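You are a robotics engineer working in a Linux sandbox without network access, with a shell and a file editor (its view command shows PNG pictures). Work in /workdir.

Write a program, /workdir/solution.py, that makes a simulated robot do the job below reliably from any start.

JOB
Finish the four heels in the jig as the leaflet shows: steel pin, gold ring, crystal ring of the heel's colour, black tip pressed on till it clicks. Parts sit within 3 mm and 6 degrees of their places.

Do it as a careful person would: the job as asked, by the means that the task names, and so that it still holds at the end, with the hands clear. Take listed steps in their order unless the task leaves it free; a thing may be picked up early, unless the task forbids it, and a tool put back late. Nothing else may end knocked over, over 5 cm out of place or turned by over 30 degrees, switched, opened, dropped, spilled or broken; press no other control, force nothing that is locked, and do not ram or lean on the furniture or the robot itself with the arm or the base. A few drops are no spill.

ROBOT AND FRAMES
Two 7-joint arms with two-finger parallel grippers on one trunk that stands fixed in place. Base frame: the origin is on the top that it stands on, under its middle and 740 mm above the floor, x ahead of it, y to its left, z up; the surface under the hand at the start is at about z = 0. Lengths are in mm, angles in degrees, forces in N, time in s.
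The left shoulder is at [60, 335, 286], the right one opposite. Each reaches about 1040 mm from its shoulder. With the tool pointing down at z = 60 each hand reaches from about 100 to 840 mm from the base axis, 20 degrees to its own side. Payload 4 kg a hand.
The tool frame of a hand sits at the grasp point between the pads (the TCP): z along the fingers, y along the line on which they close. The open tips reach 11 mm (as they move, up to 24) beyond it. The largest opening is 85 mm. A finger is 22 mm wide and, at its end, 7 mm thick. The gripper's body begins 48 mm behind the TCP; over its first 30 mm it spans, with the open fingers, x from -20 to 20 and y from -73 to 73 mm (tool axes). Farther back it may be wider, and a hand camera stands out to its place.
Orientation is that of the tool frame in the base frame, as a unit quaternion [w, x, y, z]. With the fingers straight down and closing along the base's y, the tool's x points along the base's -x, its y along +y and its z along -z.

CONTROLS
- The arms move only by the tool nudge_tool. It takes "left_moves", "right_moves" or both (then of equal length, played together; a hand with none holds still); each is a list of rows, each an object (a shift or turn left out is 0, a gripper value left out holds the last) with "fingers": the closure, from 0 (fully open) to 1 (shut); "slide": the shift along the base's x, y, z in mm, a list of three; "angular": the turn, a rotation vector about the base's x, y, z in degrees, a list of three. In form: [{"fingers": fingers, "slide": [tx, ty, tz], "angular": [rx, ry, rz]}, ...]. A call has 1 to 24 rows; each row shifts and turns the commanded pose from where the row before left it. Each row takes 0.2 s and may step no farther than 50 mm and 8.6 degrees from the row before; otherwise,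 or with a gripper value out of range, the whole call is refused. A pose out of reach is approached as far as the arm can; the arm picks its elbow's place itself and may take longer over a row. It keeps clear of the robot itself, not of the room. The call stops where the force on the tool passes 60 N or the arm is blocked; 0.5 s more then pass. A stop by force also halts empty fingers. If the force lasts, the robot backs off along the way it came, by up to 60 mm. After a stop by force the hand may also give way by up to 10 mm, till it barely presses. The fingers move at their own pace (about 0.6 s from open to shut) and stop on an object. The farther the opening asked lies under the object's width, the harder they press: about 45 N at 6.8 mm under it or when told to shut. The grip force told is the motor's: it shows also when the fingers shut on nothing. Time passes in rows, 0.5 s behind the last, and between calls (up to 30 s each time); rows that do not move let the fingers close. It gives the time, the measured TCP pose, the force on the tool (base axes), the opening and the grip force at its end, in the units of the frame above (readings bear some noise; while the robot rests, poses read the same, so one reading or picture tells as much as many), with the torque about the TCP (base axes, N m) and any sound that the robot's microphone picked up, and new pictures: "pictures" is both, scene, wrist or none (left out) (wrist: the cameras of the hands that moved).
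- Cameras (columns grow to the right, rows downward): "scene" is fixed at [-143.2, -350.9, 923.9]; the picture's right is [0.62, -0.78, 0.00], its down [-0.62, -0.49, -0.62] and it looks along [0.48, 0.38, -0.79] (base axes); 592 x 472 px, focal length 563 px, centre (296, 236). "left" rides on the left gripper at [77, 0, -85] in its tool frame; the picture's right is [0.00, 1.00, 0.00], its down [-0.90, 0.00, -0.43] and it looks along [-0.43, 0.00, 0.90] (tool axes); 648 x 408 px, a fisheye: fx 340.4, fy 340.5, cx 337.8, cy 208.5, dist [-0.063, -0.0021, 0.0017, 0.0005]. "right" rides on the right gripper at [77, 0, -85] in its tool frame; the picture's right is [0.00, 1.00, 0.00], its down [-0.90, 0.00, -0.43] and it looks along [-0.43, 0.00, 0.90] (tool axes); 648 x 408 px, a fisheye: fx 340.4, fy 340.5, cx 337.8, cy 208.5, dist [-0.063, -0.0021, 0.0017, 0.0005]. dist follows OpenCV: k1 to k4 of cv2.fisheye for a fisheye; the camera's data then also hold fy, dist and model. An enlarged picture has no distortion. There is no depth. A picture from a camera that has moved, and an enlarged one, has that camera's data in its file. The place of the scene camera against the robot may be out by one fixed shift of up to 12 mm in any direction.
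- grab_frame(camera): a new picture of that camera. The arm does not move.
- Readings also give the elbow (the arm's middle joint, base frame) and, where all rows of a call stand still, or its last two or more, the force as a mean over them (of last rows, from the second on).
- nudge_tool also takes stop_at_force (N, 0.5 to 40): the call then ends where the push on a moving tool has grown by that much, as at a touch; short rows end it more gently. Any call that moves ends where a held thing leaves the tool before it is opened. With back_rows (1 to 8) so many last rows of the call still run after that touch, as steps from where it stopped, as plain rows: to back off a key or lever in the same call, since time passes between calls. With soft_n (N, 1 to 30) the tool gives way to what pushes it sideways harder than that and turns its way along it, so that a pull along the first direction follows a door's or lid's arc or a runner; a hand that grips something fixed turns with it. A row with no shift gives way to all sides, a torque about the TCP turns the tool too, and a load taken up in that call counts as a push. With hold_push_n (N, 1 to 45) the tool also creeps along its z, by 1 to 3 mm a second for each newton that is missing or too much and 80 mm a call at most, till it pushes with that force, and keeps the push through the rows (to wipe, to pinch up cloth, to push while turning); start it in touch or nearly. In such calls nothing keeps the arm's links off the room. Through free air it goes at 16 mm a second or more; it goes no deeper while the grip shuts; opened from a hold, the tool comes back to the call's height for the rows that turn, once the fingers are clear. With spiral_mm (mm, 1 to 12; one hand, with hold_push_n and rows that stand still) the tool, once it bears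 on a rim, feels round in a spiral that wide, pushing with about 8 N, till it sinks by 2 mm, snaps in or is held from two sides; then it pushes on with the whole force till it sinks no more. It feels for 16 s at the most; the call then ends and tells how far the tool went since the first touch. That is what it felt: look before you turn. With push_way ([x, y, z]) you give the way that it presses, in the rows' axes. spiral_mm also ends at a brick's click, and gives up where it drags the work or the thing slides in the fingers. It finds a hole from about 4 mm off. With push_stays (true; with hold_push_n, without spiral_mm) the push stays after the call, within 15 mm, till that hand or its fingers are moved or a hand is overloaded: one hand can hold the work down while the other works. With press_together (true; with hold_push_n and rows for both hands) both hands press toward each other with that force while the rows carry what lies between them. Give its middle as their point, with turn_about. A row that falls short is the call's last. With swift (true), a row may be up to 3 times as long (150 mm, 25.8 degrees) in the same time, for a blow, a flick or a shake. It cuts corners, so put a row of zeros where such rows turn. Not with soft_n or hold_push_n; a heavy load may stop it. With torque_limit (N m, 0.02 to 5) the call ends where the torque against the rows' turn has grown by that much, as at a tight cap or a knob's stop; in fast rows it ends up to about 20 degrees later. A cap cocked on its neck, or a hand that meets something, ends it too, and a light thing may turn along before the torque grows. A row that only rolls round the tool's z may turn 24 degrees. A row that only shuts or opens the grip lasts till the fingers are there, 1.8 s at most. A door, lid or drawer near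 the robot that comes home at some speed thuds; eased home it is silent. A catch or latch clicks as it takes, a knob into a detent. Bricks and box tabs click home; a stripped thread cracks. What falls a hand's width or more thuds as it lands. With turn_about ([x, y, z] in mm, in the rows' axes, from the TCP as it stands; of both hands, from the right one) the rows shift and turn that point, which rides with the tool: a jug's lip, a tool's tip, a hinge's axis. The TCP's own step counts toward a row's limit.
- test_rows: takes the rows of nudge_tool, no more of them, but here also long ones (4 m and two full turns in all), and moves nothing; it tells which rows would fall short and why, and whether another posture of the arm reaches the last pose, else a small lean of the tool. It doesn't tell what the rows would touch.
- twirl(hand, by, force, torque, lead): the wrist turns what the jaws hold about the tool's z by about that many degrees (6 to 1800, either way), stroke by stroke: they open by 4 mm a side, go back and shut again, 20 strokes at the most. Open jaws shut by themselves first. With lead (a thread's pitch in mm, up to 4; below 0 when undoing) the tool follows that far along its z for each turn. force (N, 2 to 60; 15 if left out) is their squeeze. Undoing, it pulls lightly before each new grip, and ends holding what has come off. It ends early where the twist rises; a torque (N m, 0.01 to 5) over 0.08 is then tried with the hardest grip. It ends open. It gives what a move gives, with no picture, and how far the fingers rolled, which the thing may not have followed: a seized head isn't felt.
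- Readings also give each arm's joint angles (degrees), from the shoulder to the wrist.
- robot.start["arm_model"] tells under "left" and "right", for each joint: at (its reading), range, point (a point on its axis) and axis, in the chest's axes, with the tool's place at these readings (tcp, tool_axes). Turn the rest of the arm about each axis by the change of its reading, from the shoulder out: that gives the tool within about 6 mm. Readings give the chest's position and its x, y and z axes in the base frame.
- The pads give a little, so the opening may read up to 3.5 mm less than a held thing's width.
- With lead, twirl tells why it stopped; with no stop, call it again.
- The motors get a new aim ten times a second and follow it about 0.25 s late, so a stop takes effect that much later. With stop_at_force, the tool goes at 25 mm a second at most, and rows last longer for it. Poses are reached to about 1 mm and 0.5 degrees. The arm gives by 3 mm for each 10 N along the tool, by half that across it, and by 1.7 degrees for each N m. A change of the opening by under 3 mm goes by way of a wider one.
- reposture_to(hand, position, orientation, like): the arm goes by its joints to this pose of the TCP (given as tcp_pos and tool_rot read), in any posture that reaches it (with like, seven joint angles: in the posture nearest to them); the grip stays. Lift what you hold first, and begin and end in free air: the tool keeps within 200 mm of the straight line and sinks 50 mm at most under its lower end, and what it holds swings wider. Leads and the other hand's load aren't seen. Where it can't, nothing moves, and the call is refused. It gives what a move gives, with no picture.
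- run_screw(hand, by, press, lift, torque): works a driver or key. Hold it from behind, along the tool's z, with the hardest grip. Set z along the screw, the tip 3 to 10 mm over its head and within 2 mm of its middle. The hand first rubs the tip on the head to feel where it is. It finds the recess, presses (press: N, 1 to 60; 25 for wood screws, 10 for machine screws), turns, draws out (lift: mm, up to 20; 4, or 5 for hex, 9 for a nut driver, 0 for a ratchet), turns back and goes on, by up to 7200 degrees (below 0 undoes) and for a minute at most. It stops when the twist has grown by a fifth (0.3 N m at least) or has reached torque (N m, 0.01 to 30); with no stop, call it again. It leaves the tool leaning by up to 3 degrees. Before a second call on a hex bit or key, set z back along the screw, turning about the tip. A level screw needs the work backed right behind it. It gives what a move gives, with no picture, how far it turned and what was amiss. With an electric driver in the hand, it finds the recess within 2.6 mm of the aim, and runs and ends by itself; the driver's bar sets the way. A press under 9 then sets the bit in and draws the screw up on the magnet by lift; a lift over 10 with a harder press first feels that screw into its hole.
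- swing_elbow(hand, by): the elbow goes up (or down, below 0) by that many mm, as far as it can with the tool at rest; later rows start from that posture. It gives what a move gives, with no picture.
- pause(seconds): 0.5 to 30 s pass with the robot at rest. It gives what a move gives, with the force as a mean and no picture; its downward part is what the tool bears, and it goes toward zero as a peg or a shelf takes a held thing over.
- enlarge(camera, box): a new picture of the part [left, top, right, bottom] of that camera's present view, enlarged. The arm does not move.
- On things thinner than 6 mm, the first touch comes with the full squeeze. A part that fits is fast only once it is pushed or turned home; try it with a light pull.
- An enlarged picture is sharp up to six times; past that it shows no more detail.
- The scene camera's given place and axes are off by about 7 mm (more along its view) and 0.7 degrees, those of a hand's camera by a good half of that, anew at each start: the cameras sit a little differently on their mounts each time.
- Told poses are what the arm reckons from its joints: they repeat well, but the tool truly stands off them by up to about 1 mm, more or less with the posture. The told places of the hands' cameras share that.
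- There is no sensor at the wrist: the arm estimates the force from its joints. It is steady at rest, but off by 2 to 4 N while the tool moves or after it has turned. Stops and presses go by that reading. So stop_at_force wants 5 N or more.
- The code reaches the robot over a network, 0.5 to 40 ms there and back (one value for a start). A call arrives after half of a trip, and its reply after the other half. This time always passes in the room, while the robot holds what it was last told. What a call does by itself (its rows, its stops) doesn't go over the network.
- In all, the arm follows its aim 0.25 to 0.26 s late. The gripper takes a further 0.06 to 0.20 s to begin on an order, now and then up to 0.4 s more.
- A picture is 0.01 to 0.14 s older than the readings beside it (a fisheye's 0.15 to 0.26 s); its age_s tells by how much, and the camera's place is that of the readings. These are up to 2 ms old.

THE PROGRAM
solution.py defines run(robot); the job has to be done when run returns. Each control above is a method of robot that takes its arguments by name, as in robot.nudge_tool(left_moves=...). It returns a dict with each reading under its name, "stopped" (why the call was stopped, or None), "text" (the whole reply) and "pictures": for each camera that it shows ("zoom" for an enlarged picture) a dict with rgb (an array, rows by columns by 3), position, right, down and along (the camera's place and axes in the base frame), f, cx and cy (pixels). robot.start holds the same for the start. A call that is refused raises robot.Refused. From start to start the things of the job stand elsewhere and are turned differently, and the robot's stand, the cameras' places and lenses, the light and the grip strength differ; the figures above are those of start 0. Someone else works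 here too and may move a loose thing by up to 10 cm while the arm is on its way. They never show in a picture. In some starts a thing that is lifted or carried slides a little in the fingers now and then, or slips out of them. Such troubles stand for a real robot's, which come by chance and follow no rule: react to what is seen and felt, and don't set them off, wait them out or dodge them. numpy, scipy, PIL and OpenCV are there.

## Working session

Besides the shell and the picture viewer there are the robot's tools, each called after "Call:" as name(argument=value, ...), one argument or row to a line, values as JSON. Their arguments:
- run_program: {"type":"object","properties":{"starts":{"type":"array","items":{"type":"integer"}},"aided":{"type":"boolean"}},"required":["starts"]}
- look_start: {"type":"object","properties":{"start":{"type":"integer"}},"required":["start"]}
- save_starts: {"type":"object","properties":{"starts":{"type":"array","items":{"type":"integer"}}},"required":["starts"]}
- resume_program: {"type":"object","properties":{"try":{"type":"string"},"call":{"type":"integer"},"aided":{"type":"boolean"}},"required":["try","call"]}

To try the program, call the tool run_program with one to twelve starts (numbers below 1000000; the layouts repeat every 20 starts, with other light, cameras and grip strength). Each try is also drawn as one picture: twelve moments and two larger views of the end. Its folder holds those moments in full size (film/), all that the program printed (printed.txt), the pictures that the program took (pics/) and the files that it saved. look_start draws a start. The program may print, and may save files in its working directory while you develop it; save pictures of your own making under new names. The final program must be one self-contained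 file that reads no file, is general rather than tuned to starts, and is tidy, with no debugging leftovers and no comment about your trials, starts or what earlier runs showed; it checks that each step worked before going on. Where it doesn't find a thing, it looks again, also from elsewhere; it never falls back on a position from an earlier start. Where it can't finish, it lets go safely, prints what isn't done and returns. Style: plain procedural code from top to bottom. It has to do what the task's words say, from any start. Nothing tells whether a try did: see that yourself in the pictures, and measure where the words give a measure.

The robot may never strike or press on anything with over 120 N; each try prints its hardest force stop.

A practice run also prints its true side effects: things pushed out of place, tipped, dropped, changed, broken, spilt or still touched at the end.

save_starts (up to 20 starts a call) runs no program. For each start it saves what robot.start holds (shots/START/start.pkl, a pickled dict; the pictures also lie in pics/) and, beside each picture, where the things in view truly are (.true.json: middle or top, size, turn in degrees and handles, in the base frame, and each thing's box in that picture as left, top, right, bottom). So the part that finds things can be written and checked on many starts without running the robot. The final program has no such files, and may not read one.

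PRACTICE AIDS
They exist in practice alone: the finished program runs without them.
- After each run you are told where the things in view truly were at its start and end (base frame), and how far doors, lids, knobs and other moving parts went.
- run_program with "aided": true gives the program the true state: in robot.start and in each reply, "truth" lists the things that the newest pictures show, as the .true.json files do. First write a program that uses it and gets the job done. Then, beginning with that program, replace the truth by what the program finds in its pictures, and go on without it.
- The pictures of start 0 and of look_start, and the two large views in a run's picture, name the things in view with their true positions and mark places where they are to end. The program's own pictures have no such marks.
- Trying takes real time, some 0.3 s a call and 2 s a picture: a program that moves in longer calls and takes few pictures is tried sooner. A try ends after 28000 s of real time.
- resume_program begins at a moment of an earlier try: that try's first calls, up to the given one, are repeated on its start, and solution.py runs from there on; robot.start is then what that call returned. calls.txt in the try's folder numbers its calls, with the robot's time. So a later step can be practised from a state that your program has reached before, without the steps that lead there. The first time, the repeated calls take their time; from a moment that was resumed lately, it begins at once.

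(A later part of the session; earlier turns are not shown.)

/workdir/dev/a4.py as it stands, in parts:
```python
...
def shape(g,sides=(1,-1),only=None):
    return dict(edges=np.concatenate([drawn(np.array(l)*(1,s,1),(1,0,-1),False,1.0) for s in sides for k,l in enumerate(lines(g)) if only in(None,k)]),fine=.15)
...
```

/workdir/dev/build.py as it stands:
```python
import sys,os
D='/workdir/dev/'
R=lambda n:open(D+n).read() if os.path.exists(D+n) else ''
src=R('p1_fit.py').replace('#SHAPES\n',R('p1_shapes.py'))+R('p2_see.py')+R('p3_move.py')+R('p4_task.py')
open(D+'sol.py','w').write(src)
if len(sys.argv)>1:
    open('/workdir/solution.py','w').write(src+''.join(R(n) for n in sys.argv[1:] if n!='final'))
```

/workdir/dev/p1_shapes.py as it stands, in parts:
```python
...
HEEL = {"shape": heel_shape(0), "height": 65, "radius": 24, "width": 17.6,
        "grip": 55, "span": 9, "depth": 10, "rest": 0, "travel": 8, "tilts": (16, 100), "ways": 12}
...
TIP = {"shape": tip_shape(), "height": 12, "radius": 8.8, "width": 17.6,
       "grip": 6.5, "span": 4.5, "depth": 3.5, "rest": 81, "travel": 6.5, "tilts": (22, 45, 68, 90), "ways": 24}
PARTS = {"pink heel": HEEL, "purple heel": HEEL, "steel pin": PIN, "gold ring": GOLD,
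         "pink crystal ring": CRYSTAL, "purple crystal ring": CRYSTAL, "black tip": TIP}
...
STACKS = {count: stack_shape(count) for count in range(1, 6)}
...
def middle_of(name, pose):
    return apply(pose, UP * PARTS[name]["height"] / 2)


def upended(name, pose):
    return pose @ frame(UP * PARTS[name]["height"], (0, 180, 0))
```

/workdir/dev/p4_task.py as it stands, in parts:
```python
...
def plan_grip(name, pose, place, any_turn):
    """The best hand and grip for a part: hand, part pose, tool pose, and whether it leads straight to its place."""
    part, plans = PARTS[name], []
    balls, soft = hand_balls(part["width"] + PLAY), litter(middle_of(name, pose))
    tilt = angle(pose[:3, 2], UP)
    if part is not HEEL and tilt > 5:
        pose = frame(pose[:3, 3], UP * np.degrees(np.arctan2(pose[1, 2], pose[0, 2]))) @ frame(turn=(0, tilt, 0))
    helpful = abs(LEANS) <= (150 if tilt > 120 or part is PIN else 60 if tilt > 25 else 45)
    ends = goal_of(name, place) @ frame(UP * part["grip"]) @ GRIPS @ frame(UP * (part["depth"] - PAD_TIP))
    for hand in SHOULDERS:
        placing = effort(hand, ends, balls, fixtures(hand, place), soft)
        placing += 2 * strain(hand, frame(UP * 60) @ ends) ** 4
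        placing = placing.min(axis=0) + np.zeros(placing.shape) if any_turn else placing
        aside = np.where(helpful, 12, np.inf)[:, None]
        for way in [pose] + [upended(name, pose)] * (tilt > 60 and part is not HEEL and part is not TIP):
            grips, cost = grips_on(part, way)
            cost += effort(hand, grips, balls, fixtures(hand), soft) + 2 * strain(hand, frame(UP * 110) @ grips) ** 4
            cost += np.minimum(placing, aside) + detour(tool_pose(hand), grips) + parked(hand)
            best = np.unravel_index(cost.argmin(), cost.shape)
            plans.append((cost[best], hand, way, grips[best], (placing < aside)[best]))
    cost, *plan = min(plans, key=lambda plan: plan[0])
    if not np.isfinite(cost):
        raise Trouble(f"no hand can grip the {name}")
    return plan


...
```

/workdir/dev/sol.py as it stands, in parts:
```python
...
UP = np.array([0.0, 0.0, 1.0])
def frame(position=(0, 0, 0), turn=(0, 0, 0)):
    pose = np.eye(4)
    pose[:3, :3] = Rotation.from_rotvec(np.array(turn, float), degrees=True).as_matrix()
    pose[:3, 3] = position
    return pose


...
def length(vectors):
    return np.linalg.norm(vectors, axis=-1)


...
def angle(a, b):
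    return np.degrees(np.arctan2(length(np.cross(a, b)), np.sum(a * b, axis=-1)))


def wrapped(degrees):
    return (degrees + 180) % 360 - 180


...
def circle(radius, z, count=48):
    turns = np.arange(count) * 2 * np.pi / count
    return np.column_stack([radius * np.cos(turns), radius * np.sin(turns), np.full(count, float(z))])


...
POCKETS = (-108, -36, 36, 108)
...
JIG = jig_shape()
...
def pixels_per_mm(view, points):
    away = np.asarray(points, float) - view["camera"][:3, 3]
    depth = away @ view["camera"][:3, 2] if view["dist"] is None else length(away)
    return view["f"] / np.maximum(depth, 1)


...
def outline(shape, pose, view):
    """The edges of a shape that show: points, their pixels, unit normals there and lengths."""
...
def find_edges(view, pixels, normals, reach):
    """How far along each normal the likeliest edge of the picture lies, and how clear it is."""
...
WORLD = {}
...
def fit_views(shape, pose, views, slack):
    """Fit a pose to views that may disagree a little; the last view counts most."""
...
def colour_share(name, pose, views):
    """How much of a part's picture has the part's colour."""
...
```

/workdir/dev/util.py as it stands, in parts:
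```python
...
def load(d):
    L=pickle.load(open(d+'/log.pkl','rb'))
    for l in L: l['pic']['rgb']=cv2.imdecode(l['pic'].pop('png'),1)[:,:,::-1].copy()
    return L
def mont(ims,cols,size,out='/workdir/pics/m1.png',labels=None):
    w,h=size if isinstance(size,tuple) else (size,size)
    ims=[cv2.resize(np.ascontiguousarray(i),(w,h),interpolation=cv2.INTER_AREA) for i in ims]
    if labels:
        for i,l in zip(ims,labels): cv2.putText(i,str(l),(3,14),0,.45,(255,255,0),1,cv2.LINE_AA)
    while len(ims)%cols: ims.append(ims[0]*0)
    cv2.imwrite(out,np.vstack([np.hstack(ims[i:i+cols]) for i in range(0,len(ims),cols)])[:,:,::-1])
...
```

```bash
cd /workdir/dev; wc -l p*.py; python3 - <<'E'
s=open('p4_task.py').read()
s=s.replace('''        for way in [pose] + [upended(name, pose)] * (tilt > 60 and part is not HEEL and part is not TIP):
''','''        for way in ways:
''').replace('''    helpful = abs''','''    ways = [pose] if tilt < 60 or part is HEEL or part is TIP else [pose, upended(name, pose)]
    helpful = abs''')
open('p4_task.py','w').write(s)
E
python3 build.py devwrap.py; export OMP_NUM_THREADS=1; (timeout 500 python3 fake.py 0 1 2 3 4 5 6 7 8 9 > f1.txt 2>&1 &  timeout 500 python3 fake.py 10 11 12 13 14 15 16 17 18 19 > f2.txt 2>&1; wait); cat f1.txt f2.txt
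```

```text
  323 p1_fit.py
  118 p1_shapes.py
  228 p2_see.py
  360 p3_move.py
  419 p4_task.py
 1448 total
0 [4, 4, 4, 3] sim 543 cpu 20 faults 0 l10 l20 l20 r20 r20 r20 r20 r20 r20 l20 l20 l20 r20 r20 r20 []
1 [0, 4, 4, 3] sim 483 cpu 17 faults 0 r30* r20* r20* l20 l20 l10 l20 l20 l20 l20 l10 l60 l20 l-30 []
2 [4, 4, 4, 3] sim 529 cpu 19 faults 0 l10 l-20 l20 l20 l20 l20 l20 l20 l20 l20 r20 r20 r30 r20 r20 []
3 [4, 4, 4, 3] sim 518 cpu 23 faults 0 l20 l20 l10 l20 l20 l20 l20 l20 l-10 l20 l-20 l20 l20 l10 l10 []
4 [4, 4, 4, 3] sim 534 cpu 17 faults 0 l-45 l20 l20 l20 l20 l20 l20 l20 l20 r30 r20 r20 r45 l20 r20 []
5 [4, 4, 4, 3] sim 534 cpu 15 faults 0 l-30 l-30 l-30 l-20 r20 r20 r30 r45 r20 r20 r30 l20 r30 r20 r30 []
6 [4, 4, 4, 3] sim 527 cpu 19 faults 0 l20 l20 l20 r20 r20 r20 r20 r20 r20 r20 r-10 l20 l20 l20 l20 []
7 [4, 4, 4, 3] sim 536 cpu 18 faults 0 l20 l20 r20 r20 r20 r20 r20 r20 r20 r20 l20 l20 l10 l20 l20 []
8 [4, 4, 4, 3] sim 536 cpu 16 faults 0 l10 l10 r20 l10 l20 l20 l20 l20 l20 l20 l20 l20 l-20 l10 l20 []
9 [4, 4, 4, 3] sim 567 cpu 23 faults 0 l20 l20 l20 l-60 l20 l20 l20 l20 r20 r20 r20 l20 l20 r20 r20 []
10 [4, 4, 4, 3] sim 520 cpu 20 faults 0 l10 l10 l20 l-20 l20 l20 l20 l20 l10 l20 l20 l20 l20 l45 l20 []
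11 [4, 4, 4, 3] sim 563 cpu 19 faults 0 r20 l20 l20 r20 r20 r20 r20 r20 r20 r20 l20 l20 l10 l20 l10 []
12 [4, 4, 4, 3] sim 563 cpu 22 faults 0 l-45 l20 l-10 r20 r20 r20 r20 r20 l20 l20 l20 l10 r20 r20 r10 []
13 [4, 4, 4, 3] sim 533 cpu 21 faults 0 l20 l-0 l20 l20 l20 l20 l20 l20 r20 r20 r20 r30 r20 r20 l20 []
14 [4, 4, 4, 0] sim 592 cpu 18 faults 0 l-30 l-10 l20 r20 r20 r20 r20 r20 r20 r20 r20 r20 r20 ['Heel 4, step 1: the right hand has no clear way.', 'Heel 4, step 1: the right hand has no clear way.', 'Heel 4, step 1: the right hand has no clear way.']
15 [4, 4, 4, 3] sim 538 cpu 19 faults 0 l20 l-10 l10 r20 r20 r20 r20 r20 r20 r20 r20 r20 r20 r20 r10 []
16 [4, 4, 4, 3] sim 519 cpu 17 faults 0 l-30 l20 l20 l20 l20 l20 l20 l20 l10 l20 r30 r30 l-20 l10 l20 []
17 [4, 4, 4, 3] sim 556 cpu 17 faults 0 l10 l20 l10 l20 l20 l20 l20 l20 l20 r20 r20 r-20 l20 l10 l20 []
18 [4, 4, 4, 3] sim 604 cpu 18 faults 3 l20 l-20 l-30 l-60 l20 r20 r20 r20 r20 r-0 r10 r20 l20 r20 r-20 ['Heel 4, step 3: the right hand has no clear way.']
19 [4, 4, 4, 3] sim 538 cpu 18 faults 0 l-10 l20 l20 r45 l20 l20 l20 l20 l-20 l20 r30 r45 r45 r45 r30 []
```

Call:
run_program(
  starts=[0,3,7,10],
  aided=true,
)

```text
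start 0: the program ran to its end; ended at 1296 s after 846 calls; force stops 0; side effects: none; picture: runs/008_start0/film.png
truly, at the start (base frame, mm): heel jig middle [445.0, 70.0, 19.0], turned -90.0 degrees; pink heel middle [410.0, 386.0, 42.0], turned -148.0 degrees; steel heel pin middle [480.0, -145.0, 39.0], turned -90.0 degrees; gold ring middle [271.0, 147.0, 13.0], turned -165.0 degrees; pink crystal ring middle [191.0, 149.0, 4.0], turned -154.0 degrees; pink heel middle [316.0, 456.0, 42.0], turned -8.0 degrees; steel heel pin middle [480.0, -185.0, 39.0], turned -90.0 degrees; gold ring middle [251.0, -312.0, 13.0], turned 54.0 degrees; pink crystal ring middle [303.0, 53.0, 13.0], turned 151.0 degrees; purple heel middle [545.0, 297.0, 42.0], turned 180.0 degrees; steel heel pin middle [480.0, -225.0, 39.0], turned -90.0 degrees; gold ring middle [356.0, 85.0, 13.0], turned -70.0 degrees; purple crystal ring middle [306.0, -3.0, 13.0], turned 75.0 degrees; purple heel middle [272.0, 236.0, 42.0], turned -114.0 degrees; steel heel pin middle [480.0, -265.0, 39.0], turned -90.0 degrees; gold ring middle [208.0, -148.0, 13.0], turned 89.0 degrees
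truly, at the end (base frame, mm): heel jig middle [445.0, 70.0, 19.0], turned -90.0 degrees; pink heel middle [450.0, 105.0, 54.0], turned -90.0 degrees; steel heel pin middle [451.0, 179.0, 85.0], turned -50.0 degrees; gold ring middle [451.0, 179.0, 90.0], turned -165.0 degrees; pink crystal ring middle [452.0, 106.0, 98.0], turned -155.0 degrees; pink heel middle [449.0, 178.0, 54.0], turned -89.0 degrees; steel heel pin middle [451.0, 105.0, 85.0], turned -40.0 degrees; gold ring middle [251.0, -312.0, 13.0], turned 54.0 degrees; pink crystal ring middle [451.0, 179.0, 98.0], turned 150.0 degrees; purple heel middle [449.0, -39.0, 54.0], turned -90.0 degrees; steel heel pin middle [307.0, -92.0, 12.0], turned 112.0 degrees; gold ring middle [356.0, 85.0, 13.0], turned -70.0 degrees; purple crystal ring middle [306.0, -3.0, 13.0], turned 75.0 degrees; purple heel middle [272.0, 236.0, 42.0], turned -114.0 degrees; steel heel pin middle [480.0, -265.0, 39.0], turned -90.0 degrees; gold ring middle [452.0, 106.0, 90.0], turned 110.0 degrees
Heel 1, step 1: the pink heel does not go into its place.
Heel 2, step 1: no pink heel shows where it was expected.
Heel 3, step 1: no purple heel shows where it was expected.
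Heel 3, step 1: no purple heel shows where it was expected.
Heel 3, step 1: no purple heel shows where it was expected.
Heel 4, step 2: the steel pin does not go into its place.
Heel 4, step 2: the left hand falls short.
Heel 4, step 2: the left hand falls short.
Heel 2, step 5: the black tip does not go into its place.
[5, 4, 0, 1]

start 3: the program ran to its end; ended at 242 s after 172 calls; force stops 0; side effects: heel is still touched; picture: runs/008_start3/film.png
truly, at the start (base frame, mm): heel jig middle [481.0, 506.0, 19.0], turned 103.0 degrees; pink heel middle [209.0, 675.0, 42.0], turned -105.0 degrees; steel heel pin middle [480.0, 255.0, 39.0], turned -90.0 degrees; gold ring middle [284.0, 185.0, 13.0], turned 129.0 degrees; pink crystal ring middle [535.0, 224.0, 13.0], turned -85.0 degrees; pink heel middle [405.0, 808.0, 42.0], turned 35.0 degrees; steel heel pin middle [480.0, 215.0, 39.0], turned -90.0 degrees; gold ring middle [569.0, 306.0, 13.0], turned -71.0 degrees; pink crystal ring middle [367.0, 461.0, 13.0], turned 52.0 degrees; purple heel middle [262.0, 540.0, 42.0], turned -156.0 degrees; steel heel pin middle [480.0, 175.0, 39.0], turned -90.0 degrees; gold ring middle [247.0, 429.0, 13.0], turned 56.0 degrees; purple crystal ring middle [397.0, 234.0, 13.0], turned -84.0 degrees; purple heel middle [503.0, 842.0, 42.0], turned -114.0 degrees; steel heel pin middle [480.0, 135.0, 39.0], turned -90.0 degrees; gold ring middle [371.0, 148.0, 13.0], turned 47.0 degrees
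truly, at the end (base frame, mm): heel jig middle [481.0, 506.0, 19.0], turned 103.0 degrees; pink heel middle [354.0, 62.0, 92.0], turned 114.0 degrees; steel heel pin middle [480.0, 255.0, 39.0], turned -90.0 degrees; gold ring middle [284.0, 185.0, 13.0], turned 129.0 degrees; pink crystal ring middle [535.0, 224.0, 13.0], turned -85.0 degrees; pink heel middle [405.0, 808.0, 42.0], turned 35.0 degrees; steel heel pin middle [480.0, 215.0, 39.0], turned -90.0 degrees; gold ring middle [569.0, 306.0, 13.0], turned -71.0 degrees; pink crystal ring middle [367.0, 461.0, 13.0], turned 52.0 degrees; purple heel middle [262.0, 540.0, 42.0], turned -156.0 degrees; steel heel pin middle [480.0, 175.0, 39.0], turned -90.0 degrees; gold ring middle [247.0, 429.0, 13.0], turned 56.0 degrees; purple crystal ring middle [397.0, 234.0, 13.0], turned -84.0 degrees; purple heel middle [503.0, 842.0, 42.0], turned -114.0 degrees; steel heel pin middle [480.0, 135.0, 39.0], turned -90.0 degrees; gold ring middle [371.0, 148.0, 13.0], turned 47.0 degrees
Heel 1, step 1: the pink heel does not go into its place.
Heel 1, step 1: the left hand falls short.
Heel 1, step 1: the left hand falls short.
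Heel 2, step 1: the left hand falls short.
Heel 2, step 1: the left hand falls short.
Heel 2, step 1: the left hand falls short.
Heel 3, step 1: the left hand falls short.
Heel 3, step 1: the left hand falls short.
Heel 3, step 1: the left hand falls short.
Traceback (most recent call last):
  File "solution.py", line 1512, in run
    try: _run(_Api(robot))
         ~~~~^^^^^^^^^^^^^
  File "solution.py", line 1445, in run
    free_hands()
    ~~~~~~~~~~^^
  File "solution.py", line 1413, in free_hands
    set_aside(hand)
    ~~~~~~~~~^^^^^^
  File "solution.py", line 1484, in g
    try: out = f(*a, **k)
               ~^^^^^^^^^
  File "solution.py", line 1340, in set_aside
    travel(hand, easiest(hand, poses, np.repeat(cost[best], 18)))
    ~~~~~~^^^^^^^^^^^^^^^^^^^^^^^^^^^^^^^^^^^^^^^^^^^^^^^^^^^^^^^
  File "solution.py", line 1484, in g
    try: out = f(*a, **k)
               ~^^^^^^^^^
  File "solution.py", line 933, in travel
    raise Trouble(f"the {hand} hand falls short")
<run_path>.Trouble: the left hand falls short

start 7: the program ran to its end; ended at 1184 s after 790 calls; force stops 0; side effects: none; picture: runs/008_start7/film.png
truly, at the start (base frame, mm): heel jig middle [395.0, 120.0, 19.0], turned -90.0 degrees; pink heel middle [472.0, 388.0, 42.0], turned 70.0 degrees; steel heel pin middle [430.0, -95.0, 39.0], turned -90.0 degrees; gold ring middle [178.0, 177.0, 13.0], turned -69.0 degrees; pink crystal ring middle [309.0, 157.0, 13.0], turned -105.0 degrees; pink heel middle [497.0, 172.0, 42.0], turned -82.0 degrees; steel heel pin middle [430.0, -135.0, 39.0], turned -90.0 degrees; gold ring middle [295.0, -82.0, 13.0], turned 88.0 degrees; pink crystal ring middle [489.0, -177.0, 13.0], turned -67.0 degrees; purple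 heel middle [282.0, 360.0, 42.0], turned 0.0 degrees; steel heel pin middle [430.0, -175.0, 39.0], turned -90.0 degrees; gold ring middle [201.0, -310.0, 13.0], turned -111.0 degrees; purple crystal ring middle [519.0, -69.0, 13.0], turned 121.0 degrees; purple heel middle [253.0, 172.0, 42.0], turned 40.0 degrees; steel heel pin middle [430.0, -215.0, 39.0], turned -90.0 degrees; gold ring middle [135.0, -52.0, 4.0], turned 109.0 degrees
truly, at the end (base frame, mm): heel jig middle [395.0, 120.0, 19.0], turned -90.0 degrees; pink heel middle [399.0, 229.0, 54.0], turned -90.0 degrees; steel heel pin middle [429.0, -95.0, 39.0], turned -126.0 degrees; pink crystal ring middle [401.0, 229.0, 98.0], turned -85.0 degrees; pink heel middle [399.0, 157.0, 54.0], turned -90.0 degrees; gold ring middle [402.0, 84.0, 96.0], turned 81.0 degrees; pink crystal ring middle [400.0, 157.0, 98.0], turned -47.0 degrees; purple heel middle [399.0, 85.0, 54.0], turned -91.0 degrees; steel heel pin middle [547.0, 112.0, 3.0], turned -155.0 degrees; gold ring middle [201.0, -310.0, 13.0], turned -111.0 degrees; purple crystal ring middle [519.0, -69.0, 13.0], turned 121.0 degrees; purple heel middle [399.0, 13.0, 54.0], turned -89.0 degrees; steel heel pin middle [403.0, 78.0, 89.0], turned -175.0 degrees; purple crystal ring middle [268.0, -1.0, 13.0], turned 87.0 degrees; black heel tip middle [518.0, -241.0, 15.0], turned 43.0 degrees; black heel tip middle [161.0, -138.0, 15.0], turned -43.0 degrees
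Heel 1, step 2: the steel pin slipped out of the fingers.
Heel 1, step 2: the right hand was stopped.
Heel 4, step 2: no steel pin shows where it was expected.
Heel 4, step 2: no hand can grip the steel pin.
Heel 4, step 2: no hand can grip the steel pin.
Heel 1, step 3: the left hand falls short.
Heel 3, step 3: pocket 3 does not show as it should.
Heel 1, step 4: the fingers missed the pink crystal ring.
Heel 3, step 4: pocket 3 does not show as it should.
[4, 4, 3, 1]

start 10: the program ran to its end; ended at 1136 s after 777 calls; force stops 0; side effects: none; picture: runs/008_start10/film.png
truly, at the start (base frame, mm): heel jig middle [445.0, 170.0, 19.0], turned -90.0 degrees; pink heel middle [306.0, 235.0, 42.0], turned -104.0 degrees; steel heel pin middle [480.0, -45.0, 39.0], turned -90.0 degrees; gold ring middle [250.0, 98.0, 13.0], turned 146.0 degrees; pink crystal ring middle [576.0, -128.0, 13.0], turned 19.0 degrees; pink heel middle [252.0, 542.0, 42.0], turned 172.0 degrees; steel heel pin middle [480.0, -85.0, 39.0], turned -90.0 degrees; gold ring middle [348.0, 83.0, 13.0], turned 38.0 degrees; pink crystal ring middle [199.0, 45.0, 9.0], turned 179.0 degrees; purple heel middle [513.0, 501.0, 42.0], turned 145.0 degrees; steel heel pin middle [480.0, -125.0, 39.0], turned -90.0 degrees; gold ring middle [549.0, -193.0, 13.0], turned 101.0 degrees; purple crystal ring middle [288.0, -31.0, 13.0], turned -122.0 degrees; purple heel middle [269.0, 408.0, 42.0], turned -164.0 degrees; steel heel pin middle [480.0, -165.0, 39.0], turned -90.0 degrees; gold ring middle [193.0, -85.0, 4.0], turned 19.0 degrees
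truly, at the end (base frame, mm): heel jig middle [445.0, 170.0, 19.0], turned -90.0 degrees; pink heel middle [450.0, 279.0, 54.0], turned -90.0 degrees; steel heel pin middle [452.0, 278.0, 85.0], turned -120.0 degrees; gold ring middle [451.0, 62.0, 90.0], turned 144.0 degrees; pink crystal ring middle [451.0, 207.0, 98.0], turned 19.0 degrees; pink heel middle [449.0, 207.0, 54.0], turned -91.0 degrees; steel heel pin middle [451.0, 207.0, 85.0], turned -91.0 degrees; gold ring middle [451.0, 206.0, 90.0], turned 38.0 degrees; pink crystal ring middle [452.0, 279.0, 98.0], turned 108.0 degrees; purple heel middle [450.0, 135.0, 54.0], turned -90.0 degrees; steel heel pin middle [452.0, 135.0, 85.0], turned -90.0 degrees; gold ring middle [452.0, 279.0, 90.0], turned 92.0 degrees; purple crystal ring middle [452.0, 135.0, 98.0], turned -125.0 degrees; purple heel middle [450.0, 62.0, 54.0], turned -90.0 degrees; steel heel pin middle [451.0, 62.0, 85.0], turned -90.0 degrees; gold ring middle [452.0, 135.0, 90.0], turned 82.0 degrees
Heel 2, step 1: the pink heel does not go into its place.
[5, 5, 5, 5]
```

```bash
cd /workdir; cut -c1-170 runs/008_start3/log.txt | head -48; echo; cut -c1-150 runs/008_start10/log.txt | grep -E "load|push|cal" | head -70
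```

```text
  27.2 c12 cal right 0.98 [ 0.7 -1.6  2.8] [-0.1  0.1 -0.3]
  40.2 c22 cal left 0.94 [ 5.8 -1.   3.8] [ 0.3 -0.1 -0.4]
  59.1 c36   * swing_elbow None None 32.976100752099
  61.4 c37 jig [480. 507.  21.] t0.0 y105 ['pink', 'pink', 'purple', 'purple']
  61.4 c37 parts pinheel:2 purheel:2 ste pin:1 golring:4 pinring:2 purring:1 bla tip:4
  61.4 c37 == choose pink heel [209.2 674.   30. ] 0.96
  61.4 c37 plan left [204.4 674.   82.2] t160.0 y-0 lean 20 strain 0.00 True
  76.6 c41   * swing_elbow None None 172.00036171298905
  83.0 c44 loose [210.6 674.   11.1] t0.3 y-105 0.49 pic 16
  83.0 c44 plan left [212.5 672.6  79.9] t170.1 y134 lean 10 strain 0.01 True
  95.7 c47 again [-0.4  0.2 -0. ] 0.83
 113.4 c58   * swing_elbow None None 49.14207267844506
 116.2 c59 pocket 0 [500.3 400.   20.5] t0.7 y104 1.0 pic 19
 116.2 c60 load [-0.1  0.   1.1] [-0.1  0.3  0.6] 0.81 pic 20
 128.0 c69 push left 7.4 off [ 0.4 -0.2] F [ 0.1 -1.2  0.8] w 16.3 False
 135.4 c74 pocket 0 [500.2 400.   20.7] t0.9 y103 1.0 pic 22
 135.4 c75 load [-0.5  0.   0.3] [-0.1 -0.2  0.5] 0.83 pic 23
 142.6 c79 push left 6.3 off [0.7 0.1] F [-0.2 -0.2  0.7] w 16.3 False
 149.2 c85 push left 6.9 off [ 1.3 -0.2] F [ 0.9 -0.5  0.6] w 16.3 False
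 154.9 c90 push left 6.2 off [0.7 0.2] F [ 0.3 -0.3  1.4] w 16.3 False
 159.8 c94 push left 6.1 off [1.1 0.2] F [ 2.   2.  -0.2] w 16.3 False
 164.3 c98 push left 8.5 off [0.3 0.6] F [ 0.7 -0.2 -0.3] w 16.3 False
 170.8 c104 push left 7.8 off [ 0.5 -0.2] F [ 0.5  0.3 -0.1] w 16.3 False
 175.8 c108 push left 5.7 off [0.4 0.2] F [ 1.  -0.2  1.8] w 16.3 False
 176.8 c109 TROUBLE in fit_on the pink heel does not go into its place
 182.6 c112   * swing_elbow None None 126.5140288327666
 184.2 c114   * swing_elbow None None 127.62177785783501
 185.7 c116   * swing_elbow None None 132.72244763634
 186.6 c116 TROUBLE in travel the left hand falls short
 189.5 c119   * swing_elbow None None 132.82819406234648
 191.1 c121   * swing_elbow None None 133.25617031389208
 192.6 c123   * swing_elbow None None 133.64236319281042
 193.5 c123 TROUBLE in travel the left hand falls short
 196.4 c126   * swing_elbow None None 132.15773325835448
 197.9 c128   * swing_elbow None None 135.15684928108215
 199.5 c130   * swing_elbow None None 137.17969078701037
 200.4 c130 TROUBLE in travel the left hand falls short
 203.2 c133   * swing_elbow None None 130.55336767814038
 204.7 c135   * swing_elbow None None 130.28109288194037
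 206.3 c137   * swing_elbow None None 130.7609998517952
 207.1 c137 TROUBLE in travel the left hand falls short
 209.9 c140   * swing_elbow None None 134.93311143797268
 211.5 c142   * swing_elbow None None 135.15088999313332
 213.1 c144   * swing_elbow None None 135.59131877281038
 214.0 c144 TROUBLE in travel the left hand falls short
 216.8 c147   * swing_elbow None None 130.4914157830798
 218.3 c149   * swing_elbow None None 130.74619725088166
 219.9 c151   * swing_elbow None None 142.91604144455846

  28.4 c12 cal right 0.99 [-3.5  0.1 -1.6] [ 0.3 -0.   0.1]
  41.6 c22 cal left 0.95 [-3.2 -2.2  0.9] [ 0.2  0.1 -0.1]
  99.4 c56 load [0.3 0.2 0.5] [-0.3  0.1  0.8] 0.9 pic 19
 108.5 c62 push left -0.2 off [0.3 0.2] F [-0.6  1.1  1.8] w 16.8 False
 146.0 c87 load [ 0.6 -0.2 -0.2] [ 0.3  0.4 -0.8] 0.54 pic 26
 154.2 c93 push left 5.6 off [-0.9 -0.9] F [-2.4  0.8  2.1] w 16.5 False
 160.8 c99 load [ 0.2 -0.5  0. ] [ 0.5  0.2 -0.1] 0.4 pic 29
 169.8 c106 push left 5.0 off [-0.4 -0.1] F [ 1.2 -1.4  0.4] w 16.5 False
 177.6 c113 push left 5.9 off [-0.2 -0.7] F [ 0.  -1.1  0.1] w 16.5 False
 182.4 c117 push left 5.3 off [ 0.2 -0. ] F [-0.3  0.5 -0.3] w 16.5 False
 189.1 c123 push left 5.5 off [ 0.  -0.7] F [-1.  -2.1  0.2] w 16.5 False
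 196.5 c130 push left 6.2 off [-0.7  0.2] F [-2.4  0.1 -0.2] w 16.5 False
 202.2 c135 push left 7.0 off [0.1 0. ] F [-0.3  0.5 -1.7] w 16.5 False
 209.7 c142 push left 5.7 off [0.7 0.6] F [-0.2 -0.3  2.3] w 16.5 False
 303.9 c195 load [-0.4 -0.1  1.1] [ 0.  -0.   0.1] 0.94 pic 45
 311.0 c200 push left 0.8 off [ 0.4 -0.2] F [-1.  -0.3  1.7] w 16.8 False
 359.6 c229 load [-0.2 -0.2  1. ] [0.  0.1 0.6] 0.92 pic 53
 366.4 c234 push left 0.9 off [0.2 0.5] F [-1.   2.7  1.3] w 16.8 False
 420.3 c264 load [-0.4 -0.   0.8] [-0.  -0.1  0.2] 0.86 pic 60
 429.5 c271 push left 1.2 off [ 0.2 -0.5] F [-1.3  1.3  0.2] w 17.5 False
 462.5 c298 load [-0. -0.  0.] [0.  0.2 0. ] 0.54 pic 67
 474.6 c307 push left -0.9 off [ 0.4 -0.5] F [ 0.2 -0.9  3.5] w 5.6 False
 503.2 c329 load [-0.4  0.1 -0.2] [-0.1  0.1 -0.1] 0.29 pic 74
 511.6 c334 push left -0.1 off [-0.3  0.2] F [-2.6 -0.2  3.7] w 5.9 False
 541.6 c358 load [ 0.2 -0.1  0.1] [0.1 0.3 0.2] 0.69 pic 81
 548.3 c361 push left -2.4 off [0.2 0.3] F [-1.8  1.1  2. ] w 5.9 False
 574.6 c382 load [-0.1  0.  -0. ] [0.  0.2 0. ] 0.51 pic 88
 585.0 c389 push left -0.8 off [-0.2  0.3] F [-0.2 -1.6  3.6] w 5.9 False
 617.5 c415 load [ 0.1  0.  -0.1] [0.  0.2 0.1] 0.85 pic 95
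 629.4 c424 push left 0.2 off [0.8 0.5] F [-2.3 -1.   4.5] w 18.2 False
 659.5 c449 load [-0.3 -0.   0.3] [-0.   0.1 -0. ] 0.88 pic 102
 667.5 c453 push left 0.8 off [ 0.4 -0.3] F [-0.9 -0.1  0.5] w 18.2 False
 713.0 c479 load [0.2 0.  0.3] [-0.   0.3 -0. ] 0.67 pic 109
 723.1 c486 push left 0.2 off [-0.3 -0.2] F [-1.5  1.6 -0.2] w 17.2 False
 751.9 c509 load [ 0.5  0.  -0.2] [ 0.1 -0.2  0. ] 0.75 pic 116
 760.0 c513 push left -0.0 off [ 0.4 -0.1] F [ 0.4  1.2 -0.4] w 17.2 False
 816.7 c546 load [ 0.1 -0.  -0. ] [-0.1 -0.3 -0.2] 0.85 pic 124
 824.1 c551 push left 0.5 off [-0.4  0.1] F [-0.3  1.2  5.1] w 19.5 False
 853.2 c573 load [ 0.4  0.  -0.3] [0.  0.2 0. ] 0.86 pic 131
 861.6 c579 push left 0.1 off [-0.   1.1] F [ 0.8 -2.6  2.4] w 19.5 False
 890.7 c603 load [ 0.6  0.  -0. ] [ 0.  -0.1  0. ] 0.91 pic 138
 898.6 c608 push left 0.1 off [ 0.3 -0.2] F [-1.8  0.5  1.9] w 18.5 False
 943.9 c635 load [ 0.2  0.  -0.3] [0.  0.1 0. ] 0.91 pic 145
 950.2 c639 push left 0.3 off [ 0.5 -0.4] F [0.5 1.4 4.8] w 19.1 False
 981.3 c662 load [-0.  -0.   0.3] [ 0.  -0.1  0. ] 0.84 pic 152
 988.8 c668 push left 0.8 off [-0.6 -0.5] F [-0.3  0.5  0.3] w 17.2 True
1029.7 c694 load [ 0.1  0.  -0.2] [0.  0.4 0. ] 0.91 pic 159
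1039.4 c702 push left 0.3 off [-0.4  0.3] F [ 0.5 -0.5  3. ] w 17.5 True
1071.8 c727 load [-0.2  0.1 -0.1] [-0.1  0.2 -0.1] 0.88 pic 166
1082.5 c736 push left 1.2 off [-0.  -0.2] F [-1.7 -1.2  2.3] w 17.5 True
1111.1 c760 load [-0.   0.   0.9] [-0.   4.3 -0. ] 0.87 pic 173
1120.5 c768 push left -0.1 off [0.4 0.7] F [-0.6 -0.5  4.2] w 17.2 False
```

```bash
cd /workdir/dev; cat > rp.py <<'E'
from util import *
import sol as S, glob, time, sys
from sol import *
def recs(run,*fns):
    d=glob.glob(f'/workdir/runs/{run}')[0];P=sorted([f for f in glob.glob(d+'/pics/*.png') if '/000_' not in f],key=lambda f:int(f.split('/')[-1].split('_')[0]))
    R=[r for r in pickle.load(open(d+'/rec.pkl','rb')) if r['fn'] in fns]
    for r in R: r['P']=P;r['run']=d.split('/')[-1]
    return R
def allrecs(pat,*fns): return [r for d in sorted(glob.glob(f'/workdir/runs/{pat}/rec.pkl')) for r in recs(d.split('/')[-2],*fns)]
def fill(r):
    def f(x):
        if isinstance(x,dict) and 'camera' in x: return dict(x,rgb=cv2.imread(r['P'][x['pic']])[:,:,::-1].astype(np.float32))
        if isinstance(x,(list,tuple)): return type(x)(f(v) for v in x)
        return x
    import copy;WORLD.clear();WORLD.update(copy.deepcopy(r['world']));return f(r['args'])
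def ps(p): return None if p is None else '%s t%.1f y%.1f'%(p[:3,3].round(1),angle(p[:3,2],UP),np.degrees(np.arctan2(p[1,0],p[0,0])))
def ov(shape,pose,v,crop=True):
    im=np.clip((v['rgb']/255)**.7*280,0,255).astype(np.uint8).copy()
    if pose is None: return im
    P,px,n,_=outline(shape,pose,v)
    if not len(px): return im
    sc=np.median(pixels_per_mm(v,P));o,c=find_edges(v,px,n,max(2.5,.5*sc))
    for p,g in zip(px,(c>.5)&(abs(o)/sc<shape['fine'])): cv2.circle(im,(int(p[0]*16),int(p[1]*16)),20,(0,255,0) if g else (255,40,0),-1,cv2.LINE_AA,4)
    if crop:
        c=(px.max(0)+px.min(0))/2;r=np.ptp(px,axis=0).max()*.55+20
        im=cv2.getRectSubPix(im,(int(2*r),int(2*r)),tuple(map(float,c)))
    return im
E
cat > b3.py <<'E'
from rp import *
ims=[]
for run,k in(('008_start3',0),('008_start0',4)):
    r=recs(run,'measure_loose')[k];t,V=fill(r)
    T=min([x for x in V[1]['truth'] if x['name']==t['name']],key=lambda x:length(x['centre']-t['at']))
    p,s=fit_views(HEEL['shape'],frame(np.array(T['centre'])-32.5*UP,UP*T['yaw'])@frame((0,2,0)),V,(4,4,4,.5,.5,5))
    print(t['name'],t['at'],T['centre'],T['yaw'],ps(r.get('out')),ps(p),s,colour_share(t['name'],p,V))
    ims+=[ov(HEEL['shape'],p,v) for v in V]
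for run,k in(('008_start3',0),('008_start10',1)):
    r=recs(run,'measure_load')[k];l,v=fill(r);ims.append(ov(HEEL['shape'],v['tool']@r['out'],v))
    print(ps(v['tool']@r['out']@frame((0,-2,32.5))),[(x['centre'],x['yaw'],x['tilt']) for x in v['truth'] if x['name']==l['name']])
    r=recs(run,'measure_pocket')[k];pl,V=fill(r);J=r['out']@frame((-POCKETS[pl],-6,0));ims.append(ov(JIG,J,V[1],False));print(ps(J),V[1]['truth'][0])
mont(ims,4,400)
E
python3 b3.py
```

```text
pink heel [209.22 674.04  30.  ] [209.0, 675.0, 42.0] -105.0 [210.6 674.   11.1] t0.3 y-105.5 [210.5 674.1   9.9] t0.1 y-105.5 0.869701391491492 1.0
purple heel [271.11 234.73  30.  ] [272.0, 236.0, 42.0] -114.0 None [272.2 235.2   9.4] t0.6 y-113.8 0.6534974584681857 1.0
[439.  433.4  76.6] t0.3 y104.6 [([439.0, 433.0, 75.0], 100.0, 0), ([405.0, 808.0, 42.0], 35.0, 0)]
[480.8 506.4  20.3] t0.7 y103.5 {'name': 'heel jig', 'centre': [481.0, 506.0, 19.0], 'size': [300.0, 90.0, 20.0], 'yaw': 103.0, 'tilt': 0, 'foot_top_z': [9.0, 29.0]}
[451.2 238.9 148.4] t0.2 y-89.4 [([449.0, 278.0, 54.0], -91.0, 0), ([451.0, 239.0, 148.0], -85.0, 0)]
[445.7 170.8  21.6] t0.3 y-89.8 {'name': 'heel jig', 'centre': [445.0, 170.0, 19.0], 'size': [300.0, 90.0, 20.0], 'yaw': -90.0, 'tilt': 0, 'foot_top_z': [9.0, 29.0]}
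```

View /workdir/pics/m1.png

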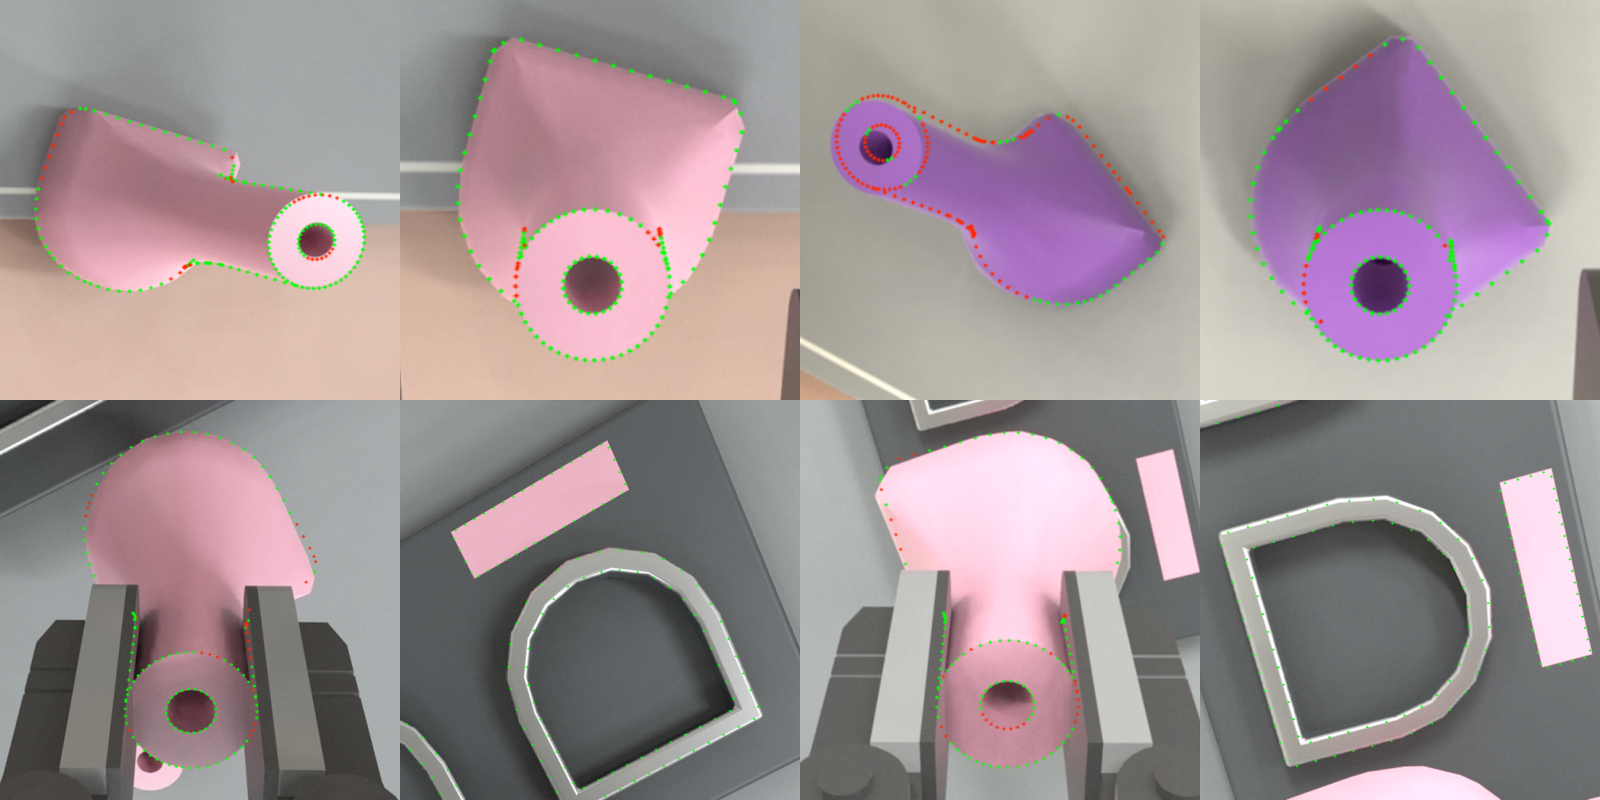

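```bash
cd /workdir; head -4 runs/008_start0/calls.txt; for r in 0 7; do echo "--- $r"; cut -c1-140 runs/008_start$r/log.txt | awk '$1>400||'$r'==7&&$1>280' | grep -B4 -E "TROUBLE" | grep -v "^--" | head -48; done; cd dev; python3 - <<'E'
from rp import *
for r in allrecs('008*','measure_load'):
    l,v=r['args']
    if 'heel' not in l['name']: continue
    p=v['tool']@l['pose'];T=min(v['truth'],key=lambda x:length(x['centre']-middle_of(l['name'],p)))
    y=np.degrees(np.arctan2(v['tool'][1,1],v['tool'][0,1]))
    print('%.0f>%.0f'%(wrapped(y-np.degrees(np.arctan2(p[1,0],p[0,0]))),wrapped(y-T['yaw'])),end='  ')
E
```

```text
1 1.0 s nudge_tool
2 9.4 s reposture_to
3 10.3 s nudge_tool
4 18.3 s reposture_to
--- 0
 405.3 c240 TROUBLE in measure_loose no purple heel shows where it was expected
 460.3 c271 jig [447.  69.  21.] t0.0 y-90 ['pink', 'pink', 'purple', 'purple']
 460.3 c271 parts pinheel:0 purheel:2 ste pin:0 golring:4 pinring:2 purring:2 bla tip:4
 460.3 c271 == choose purple heel [544.9 297.8  30. ] 0.94
 460.3 c271 plan left [541.5 294.4  82.2] t160.0 y45 lean 20 strain 0.01 True
 471.8 c276 TROUBLE in measure_loose no purple heel shows where it was expected
 520.2 c303 jig [444.  69.  21.] t0.0 y-90 ['pink', 'pink', 'purple', 'purple']
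 520.2 c303 parts pinheel:0 purheel:2 ste pin:2 golring:4 pinring:2 purring:2 bla tip:4
 520.2 c303 == choose purple heel [271.5 235.7  30. ] 0.97
 520.2 c303 plan right [267.4 233.3  82.2] t160.0 y30 lean 20 strain 0.00 True
 539.1 c310 TROUBLE in measure_loose no purple heel shows where it was expected
 803.6 c494 push left 20.5 off [ 0.2 -0.5] F [ 0.3 -0.6  1.2] w 5.8 False
 808.6 c498 push left 20.4 off [ 0.4 -0.5] F [-0.9  0.5  0.7] w 5.8 False
 814.5 c503 push left 20.4 off [0.1 0. ] F [-0.8  0.4  0.6] w 5.8 False
 822.2 c510 push left 20.4 off [-0.2 -0.3] F [-0.5  0.1  1.6] w 5.8 False
 823.1 c511 TROUBLE in fit_on the steel pin does not go into its place
 884.0 c545   * swing_elbow None None 28.872900624715953
 887.5 c548   * swing_elbow None None 33.398198948761774
 889.1 c550   * swing_elbow None None 34.65269677912943
 890.6 c552   * swing_elbow None None 34.534828771325465
 891.4 c552 TROUBLE in travel the left hand falls short
 935.4 c580   * swing_elbow None None 50.72128242151496
 937.4 c583   * swing_elbow None None 87.18279964754356
 939.4 c585   * swing_elbow None None 65.44277233369235
 941.2 c587   * swing_elbow None None 65.36930413061032
 942.2 c587 TROUBLE in travel the left hand falls short
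1260.4 c825 push left 8.8 off [-0.2  0.4] F [0.2 0.4 2. ] w 17.3 False
1265.2 c830 push left 9.5 off [-0.4  0.7] F [-0.9  0.5  1.7] w 17.3 False
1268.5 c833 push left 9.5 off [0.9 1.5] F [0.7 0.6 1.7] w 17.3 False
1273.2 c837 push left 9.1 off [-0.2  0.5] F [-0.3  0.3  2.1] w 17.3 False
1274.1 c838 TROUBLE in fit_on the black tip does not go into its place
--- 7
 514.2 c353 push left 0.9 off [ 0.1 -0.3] F [0.6 0.9 5.6] w 5.5 False
 520.5 c359 stack 2 2 [402.4  86.3  21.8] t1.5 y-90 0.65 pic 85
 520.5 c359 == choose steel pin [ 440.3 -361.8   12. ] 0.31
 520.5 c359 plan left [ 438.3 -354.1   66.9] t150.0 y-75 lean 30 strain 0.05 True
 528.0 c364 TROUBLE in measure_loose no steel pin shows where it was expected
 580.1 c393   * swing_elbow None None 95.78961503193023
 588.2 c398 jig [396. 120.  21.] t0.0 y-90 ['pink', 'pink', 'purple', 'purple']
 588.2 c398 parts pinheel:0 purheel:0 ste pin:2 golring:4 pinring:2 purring:2 bla tip:4
 588.2 c398 == choose steel pin [630.5 542.8  12. ] 0.45
 588.2 c398 TROUBLE in plan_grip no hand can grip the steel pin
 647.7 c433   * swing_elbow None None 37.192966576207596
 649.3 c434 jig [396. 120.  21.] t0.0 y-90 ['pink', 'pink', 'purple', 'purple']
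 649.3 c434 parts pinheel:0 purheel:0 ste pin:1 golring:4 pinring:2 purring:2 bla tip:4
 649.3 c434 == choose steel pin [  45.1 -283.1   12. ] 0.45
 649.3 c434 TROUBLE in plan_grip no hand can grip the steel pin
 702.2 c463   * swing_elbow None None 89.64286618951894
 708.5 c468   * swing_elbow None None 44.6928155112339
 710.3 c470   * swing_elbow None None 45.74599752463939
 712.2 c472   * swing_elbow None None 38.118960766148916
 713.0 c472 TROUBLE in travel the left hand falls short
 911.0 c608 stack 2 3 None 0.59 pic 155
 916.3 c612 jig [396. 120.  21.] t0.0 y-90 ['pink', 'pink', 'purple', 'purple']
 923.2 c616 stack 2 3 None 0.58 pic 159
 928.7 c620 jig [396. 120.  21.] t0.0 y-90 ['pink', 'pink', 'purple', 'purple']
 928.7 c620 TROUBLE in look_at_place pocket 3 does not show as it should
 974.7 c649 == choose pink crystal ring [309.3 158.7  14. ] 0.97
 974.7 c649 plan left [308.4 155.2  38.7] t170.0 y75 lean 10 strain 0.32 True
 984.6 c654 loose [309.4 157.    9.5] t0.2 y-0 0.94 pic 174
 984.6 c654 plan left [310.3 160.2  35.4] t170.1 y75 lean 10 strain 0.31 True
 994.1 c661 TROUBLE in pick_up the fingers missed the pink crystal ring
1146.5 c769 stack 2 3 None 0.69 pic 207
1151.7 c773 jig [396. 120.  21.] t0.0 y-90 ['pink', 'pink', 'purple', 'purple']
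1158.2 c777 stack 2 3 None 0.57 pic 211
1163.4 c781 jig [396. 120.  21.] t0.0 y-90 ['pink', 'pink', 'purple', 'purple']
1163.4 c781 TROUBLE in look_at_place pocket 3 does not show as it should
-135>-160  -135>-160  30>30  15>17  30>32  105>106  -105>-110  -106>-110  60>61  -120>-119  135>135  150>155  151>155  -90>-92  -90>-90  -30>-26  -15>-15  
```

```bash
cd /workdir; cut -c1-130 runs/008_start0/log.txt | awk '($1>735&&$1<792)||($1>1205&&$1<1256)'; echo; cut -c1-150 runs/008_start7/log.txt | awk '($1>235&&$1<300)||($1>880&&$1<912)'; cd dev; cat > b4.py <<'E'
from rp import *
ims=[]
for run,t0,t1 in(('008_start0',735,792),('008_start0',1205,1256),('008_start7',880,912),('008_start0',60,130)):
    R=[r for r in recs(run,'measure_load','measure_stack') if t0<r['t']<t1]
    if t0==60: R=R[:1]
    elif len(R)>3: R=[R[0],R[1],R[3]]
    for r in R:
        a,v=fill(r)
        ims.append(ov(PARTS[a['name']]['shape'],v['tool']@r['out'],v) if r['fn']=='measure_load' else ov(STACKS[WORLD['done'][a]],r['out'],v[0]))
mont(ims,5,320)
E
python3 b4.py
```

```text
 740.7 c441 loose [ 479.3 -225.3   14.9] t0.1 y-0 0.89 pic 126
 740.7 c441 plan left [ 474.6 -222.4   68.9] t159.9 y-30 lean 20 strain 0.00 True
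 755.7 c452 stack 3 1 [449.9 -38.2  20.7] t0.5 y-90 0.9 pic 128
 755.7 c453 load [ 1.9 -1.1  1.1] [ 0.1 -1.8  0.1] 0.52 pic 129
 763.6 c458 push left 11.0 off [ 0.9 -0.5] F [-0.4  0.2 -0.1] w 6.1 False
 769.9 c463 stack 3 1 [450.4 -38.   20.7] t0.2 y-90 0.85 pic 131
 769.9 c464 load [-0.2  0.  -0.1] [ 0.  -0.3  0. ] 0.45 pic 132
 781.3 c474 push left 20.3 off [1.7 0.5] F [ 0.1 -0.1  0.3] w 5.8 False
 790.0 c482 push left 20.5 off [ 0.1 -0.1] F [0.1 0.4 0.7] w 5.8 False
1215.2 c784   * swing_elbow None None 113.9680686406187
1220.0 c787 stack 1 4 [451.1 105.3  19.9] t0.5 y-90 0.82 pic 202
1220.0 c788 load [-0.1 -0.2 -2.4] [ -0.  -17.9  -0.2] 0.76 pic 203
1220.0 c788 head [-0.2 -0.   0. ] 0.84
1225.8 c792 push left 9.0 off [0.1 0.3] F [0.2 0.2 2.1] w 17.3 False
1230.4 c797 stack 1 4 [450.2 104.4  19.8] t1.0 y-90 0.84 pic 205
1230.4 c798 load [ 0.  0. -0.] [-0.  -0.  -0.2] 0.81 pic 206
1230.4 c798 head [ 0.1 -0.9 -0. ] 0.71
1241.2 c807 push left 9.1 off [0.5 0.2] F [-0.7  0.   0.1] w 17.3 False
1246.8 c812 push left 9.2 off [0.6 0.3] F [ 0.2 -0.1  2.3] w 17.3 False
1253.0 c818 push left 8.9 off [0.7 0.6] F [0.3 0.3 2.6] w 17.3 False

 239.8 c147 pocket 3 [401.3  12.5  21.9] t0.5 y-90 0.98 pic 41
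 239.8 c148 load [-0.6  0.   0.4] [ 0.  -0.6 -0.4] 0.91 pic 42
 247.3 c152 push left -0.1 off [0.3 0.3] F [ 0.3 -0.9  0.3] w 16.8 False
 254.3 c158 stack 3 1 [401.   12.4  21.5] t0.3 y-90 0.95 pic 44
 254.3 c158 == choose steel pin [432.  -91.5  39. ] 1.0
 254.3 c158 plan right [427.3 -88.8  74.5] t160.0 y-30 lean 20 strain 0.00 True
 260.6 c163 loose [430.4 -94.7  14.8] t0.0 y-0 0.91 pic 46
 260.6 c163 plan right [425.6 -91.9  68.8] t160.0 y-30 lean 20 strain 0.00 True
 274.1 c174 TROUBLE in command the steel pin slipped out of the fingers
 274.1 c175   * nudge_tool None stopped in row 2 (right hand): the held thing left the tool; the commanded pose is now the measured one 
 275.0 c175 TROUBLE in slide the right hand was stopped
 290.9 c185   * swing_elbow None None 100.3627695268948
 880.9 c585 stack 2 2 [402.4  85.8  21.6] t1.1 y-90 0.55 pic 148
 880.9 c586 load [ 0.5 -0.  -0.1] [-0.1  0.  -0.2] 0.7 pic 149
 880.9 c586 head [-0. -0. -0.] 0.36
 892.2 c594 push left 5.6 off [0.4 0.4] F [-0.4 -0.1  0.4] w 17.2 False
 899.0 c600 stack 2 3 None 0.57 pic 151
 904.3 c604 jig [396. 120.  21.] t0.0 y-90 ['pink', 'pink', 'purple', 'purple']
 911.0 c608 stack 2 3 None 0.59 pic 155
```

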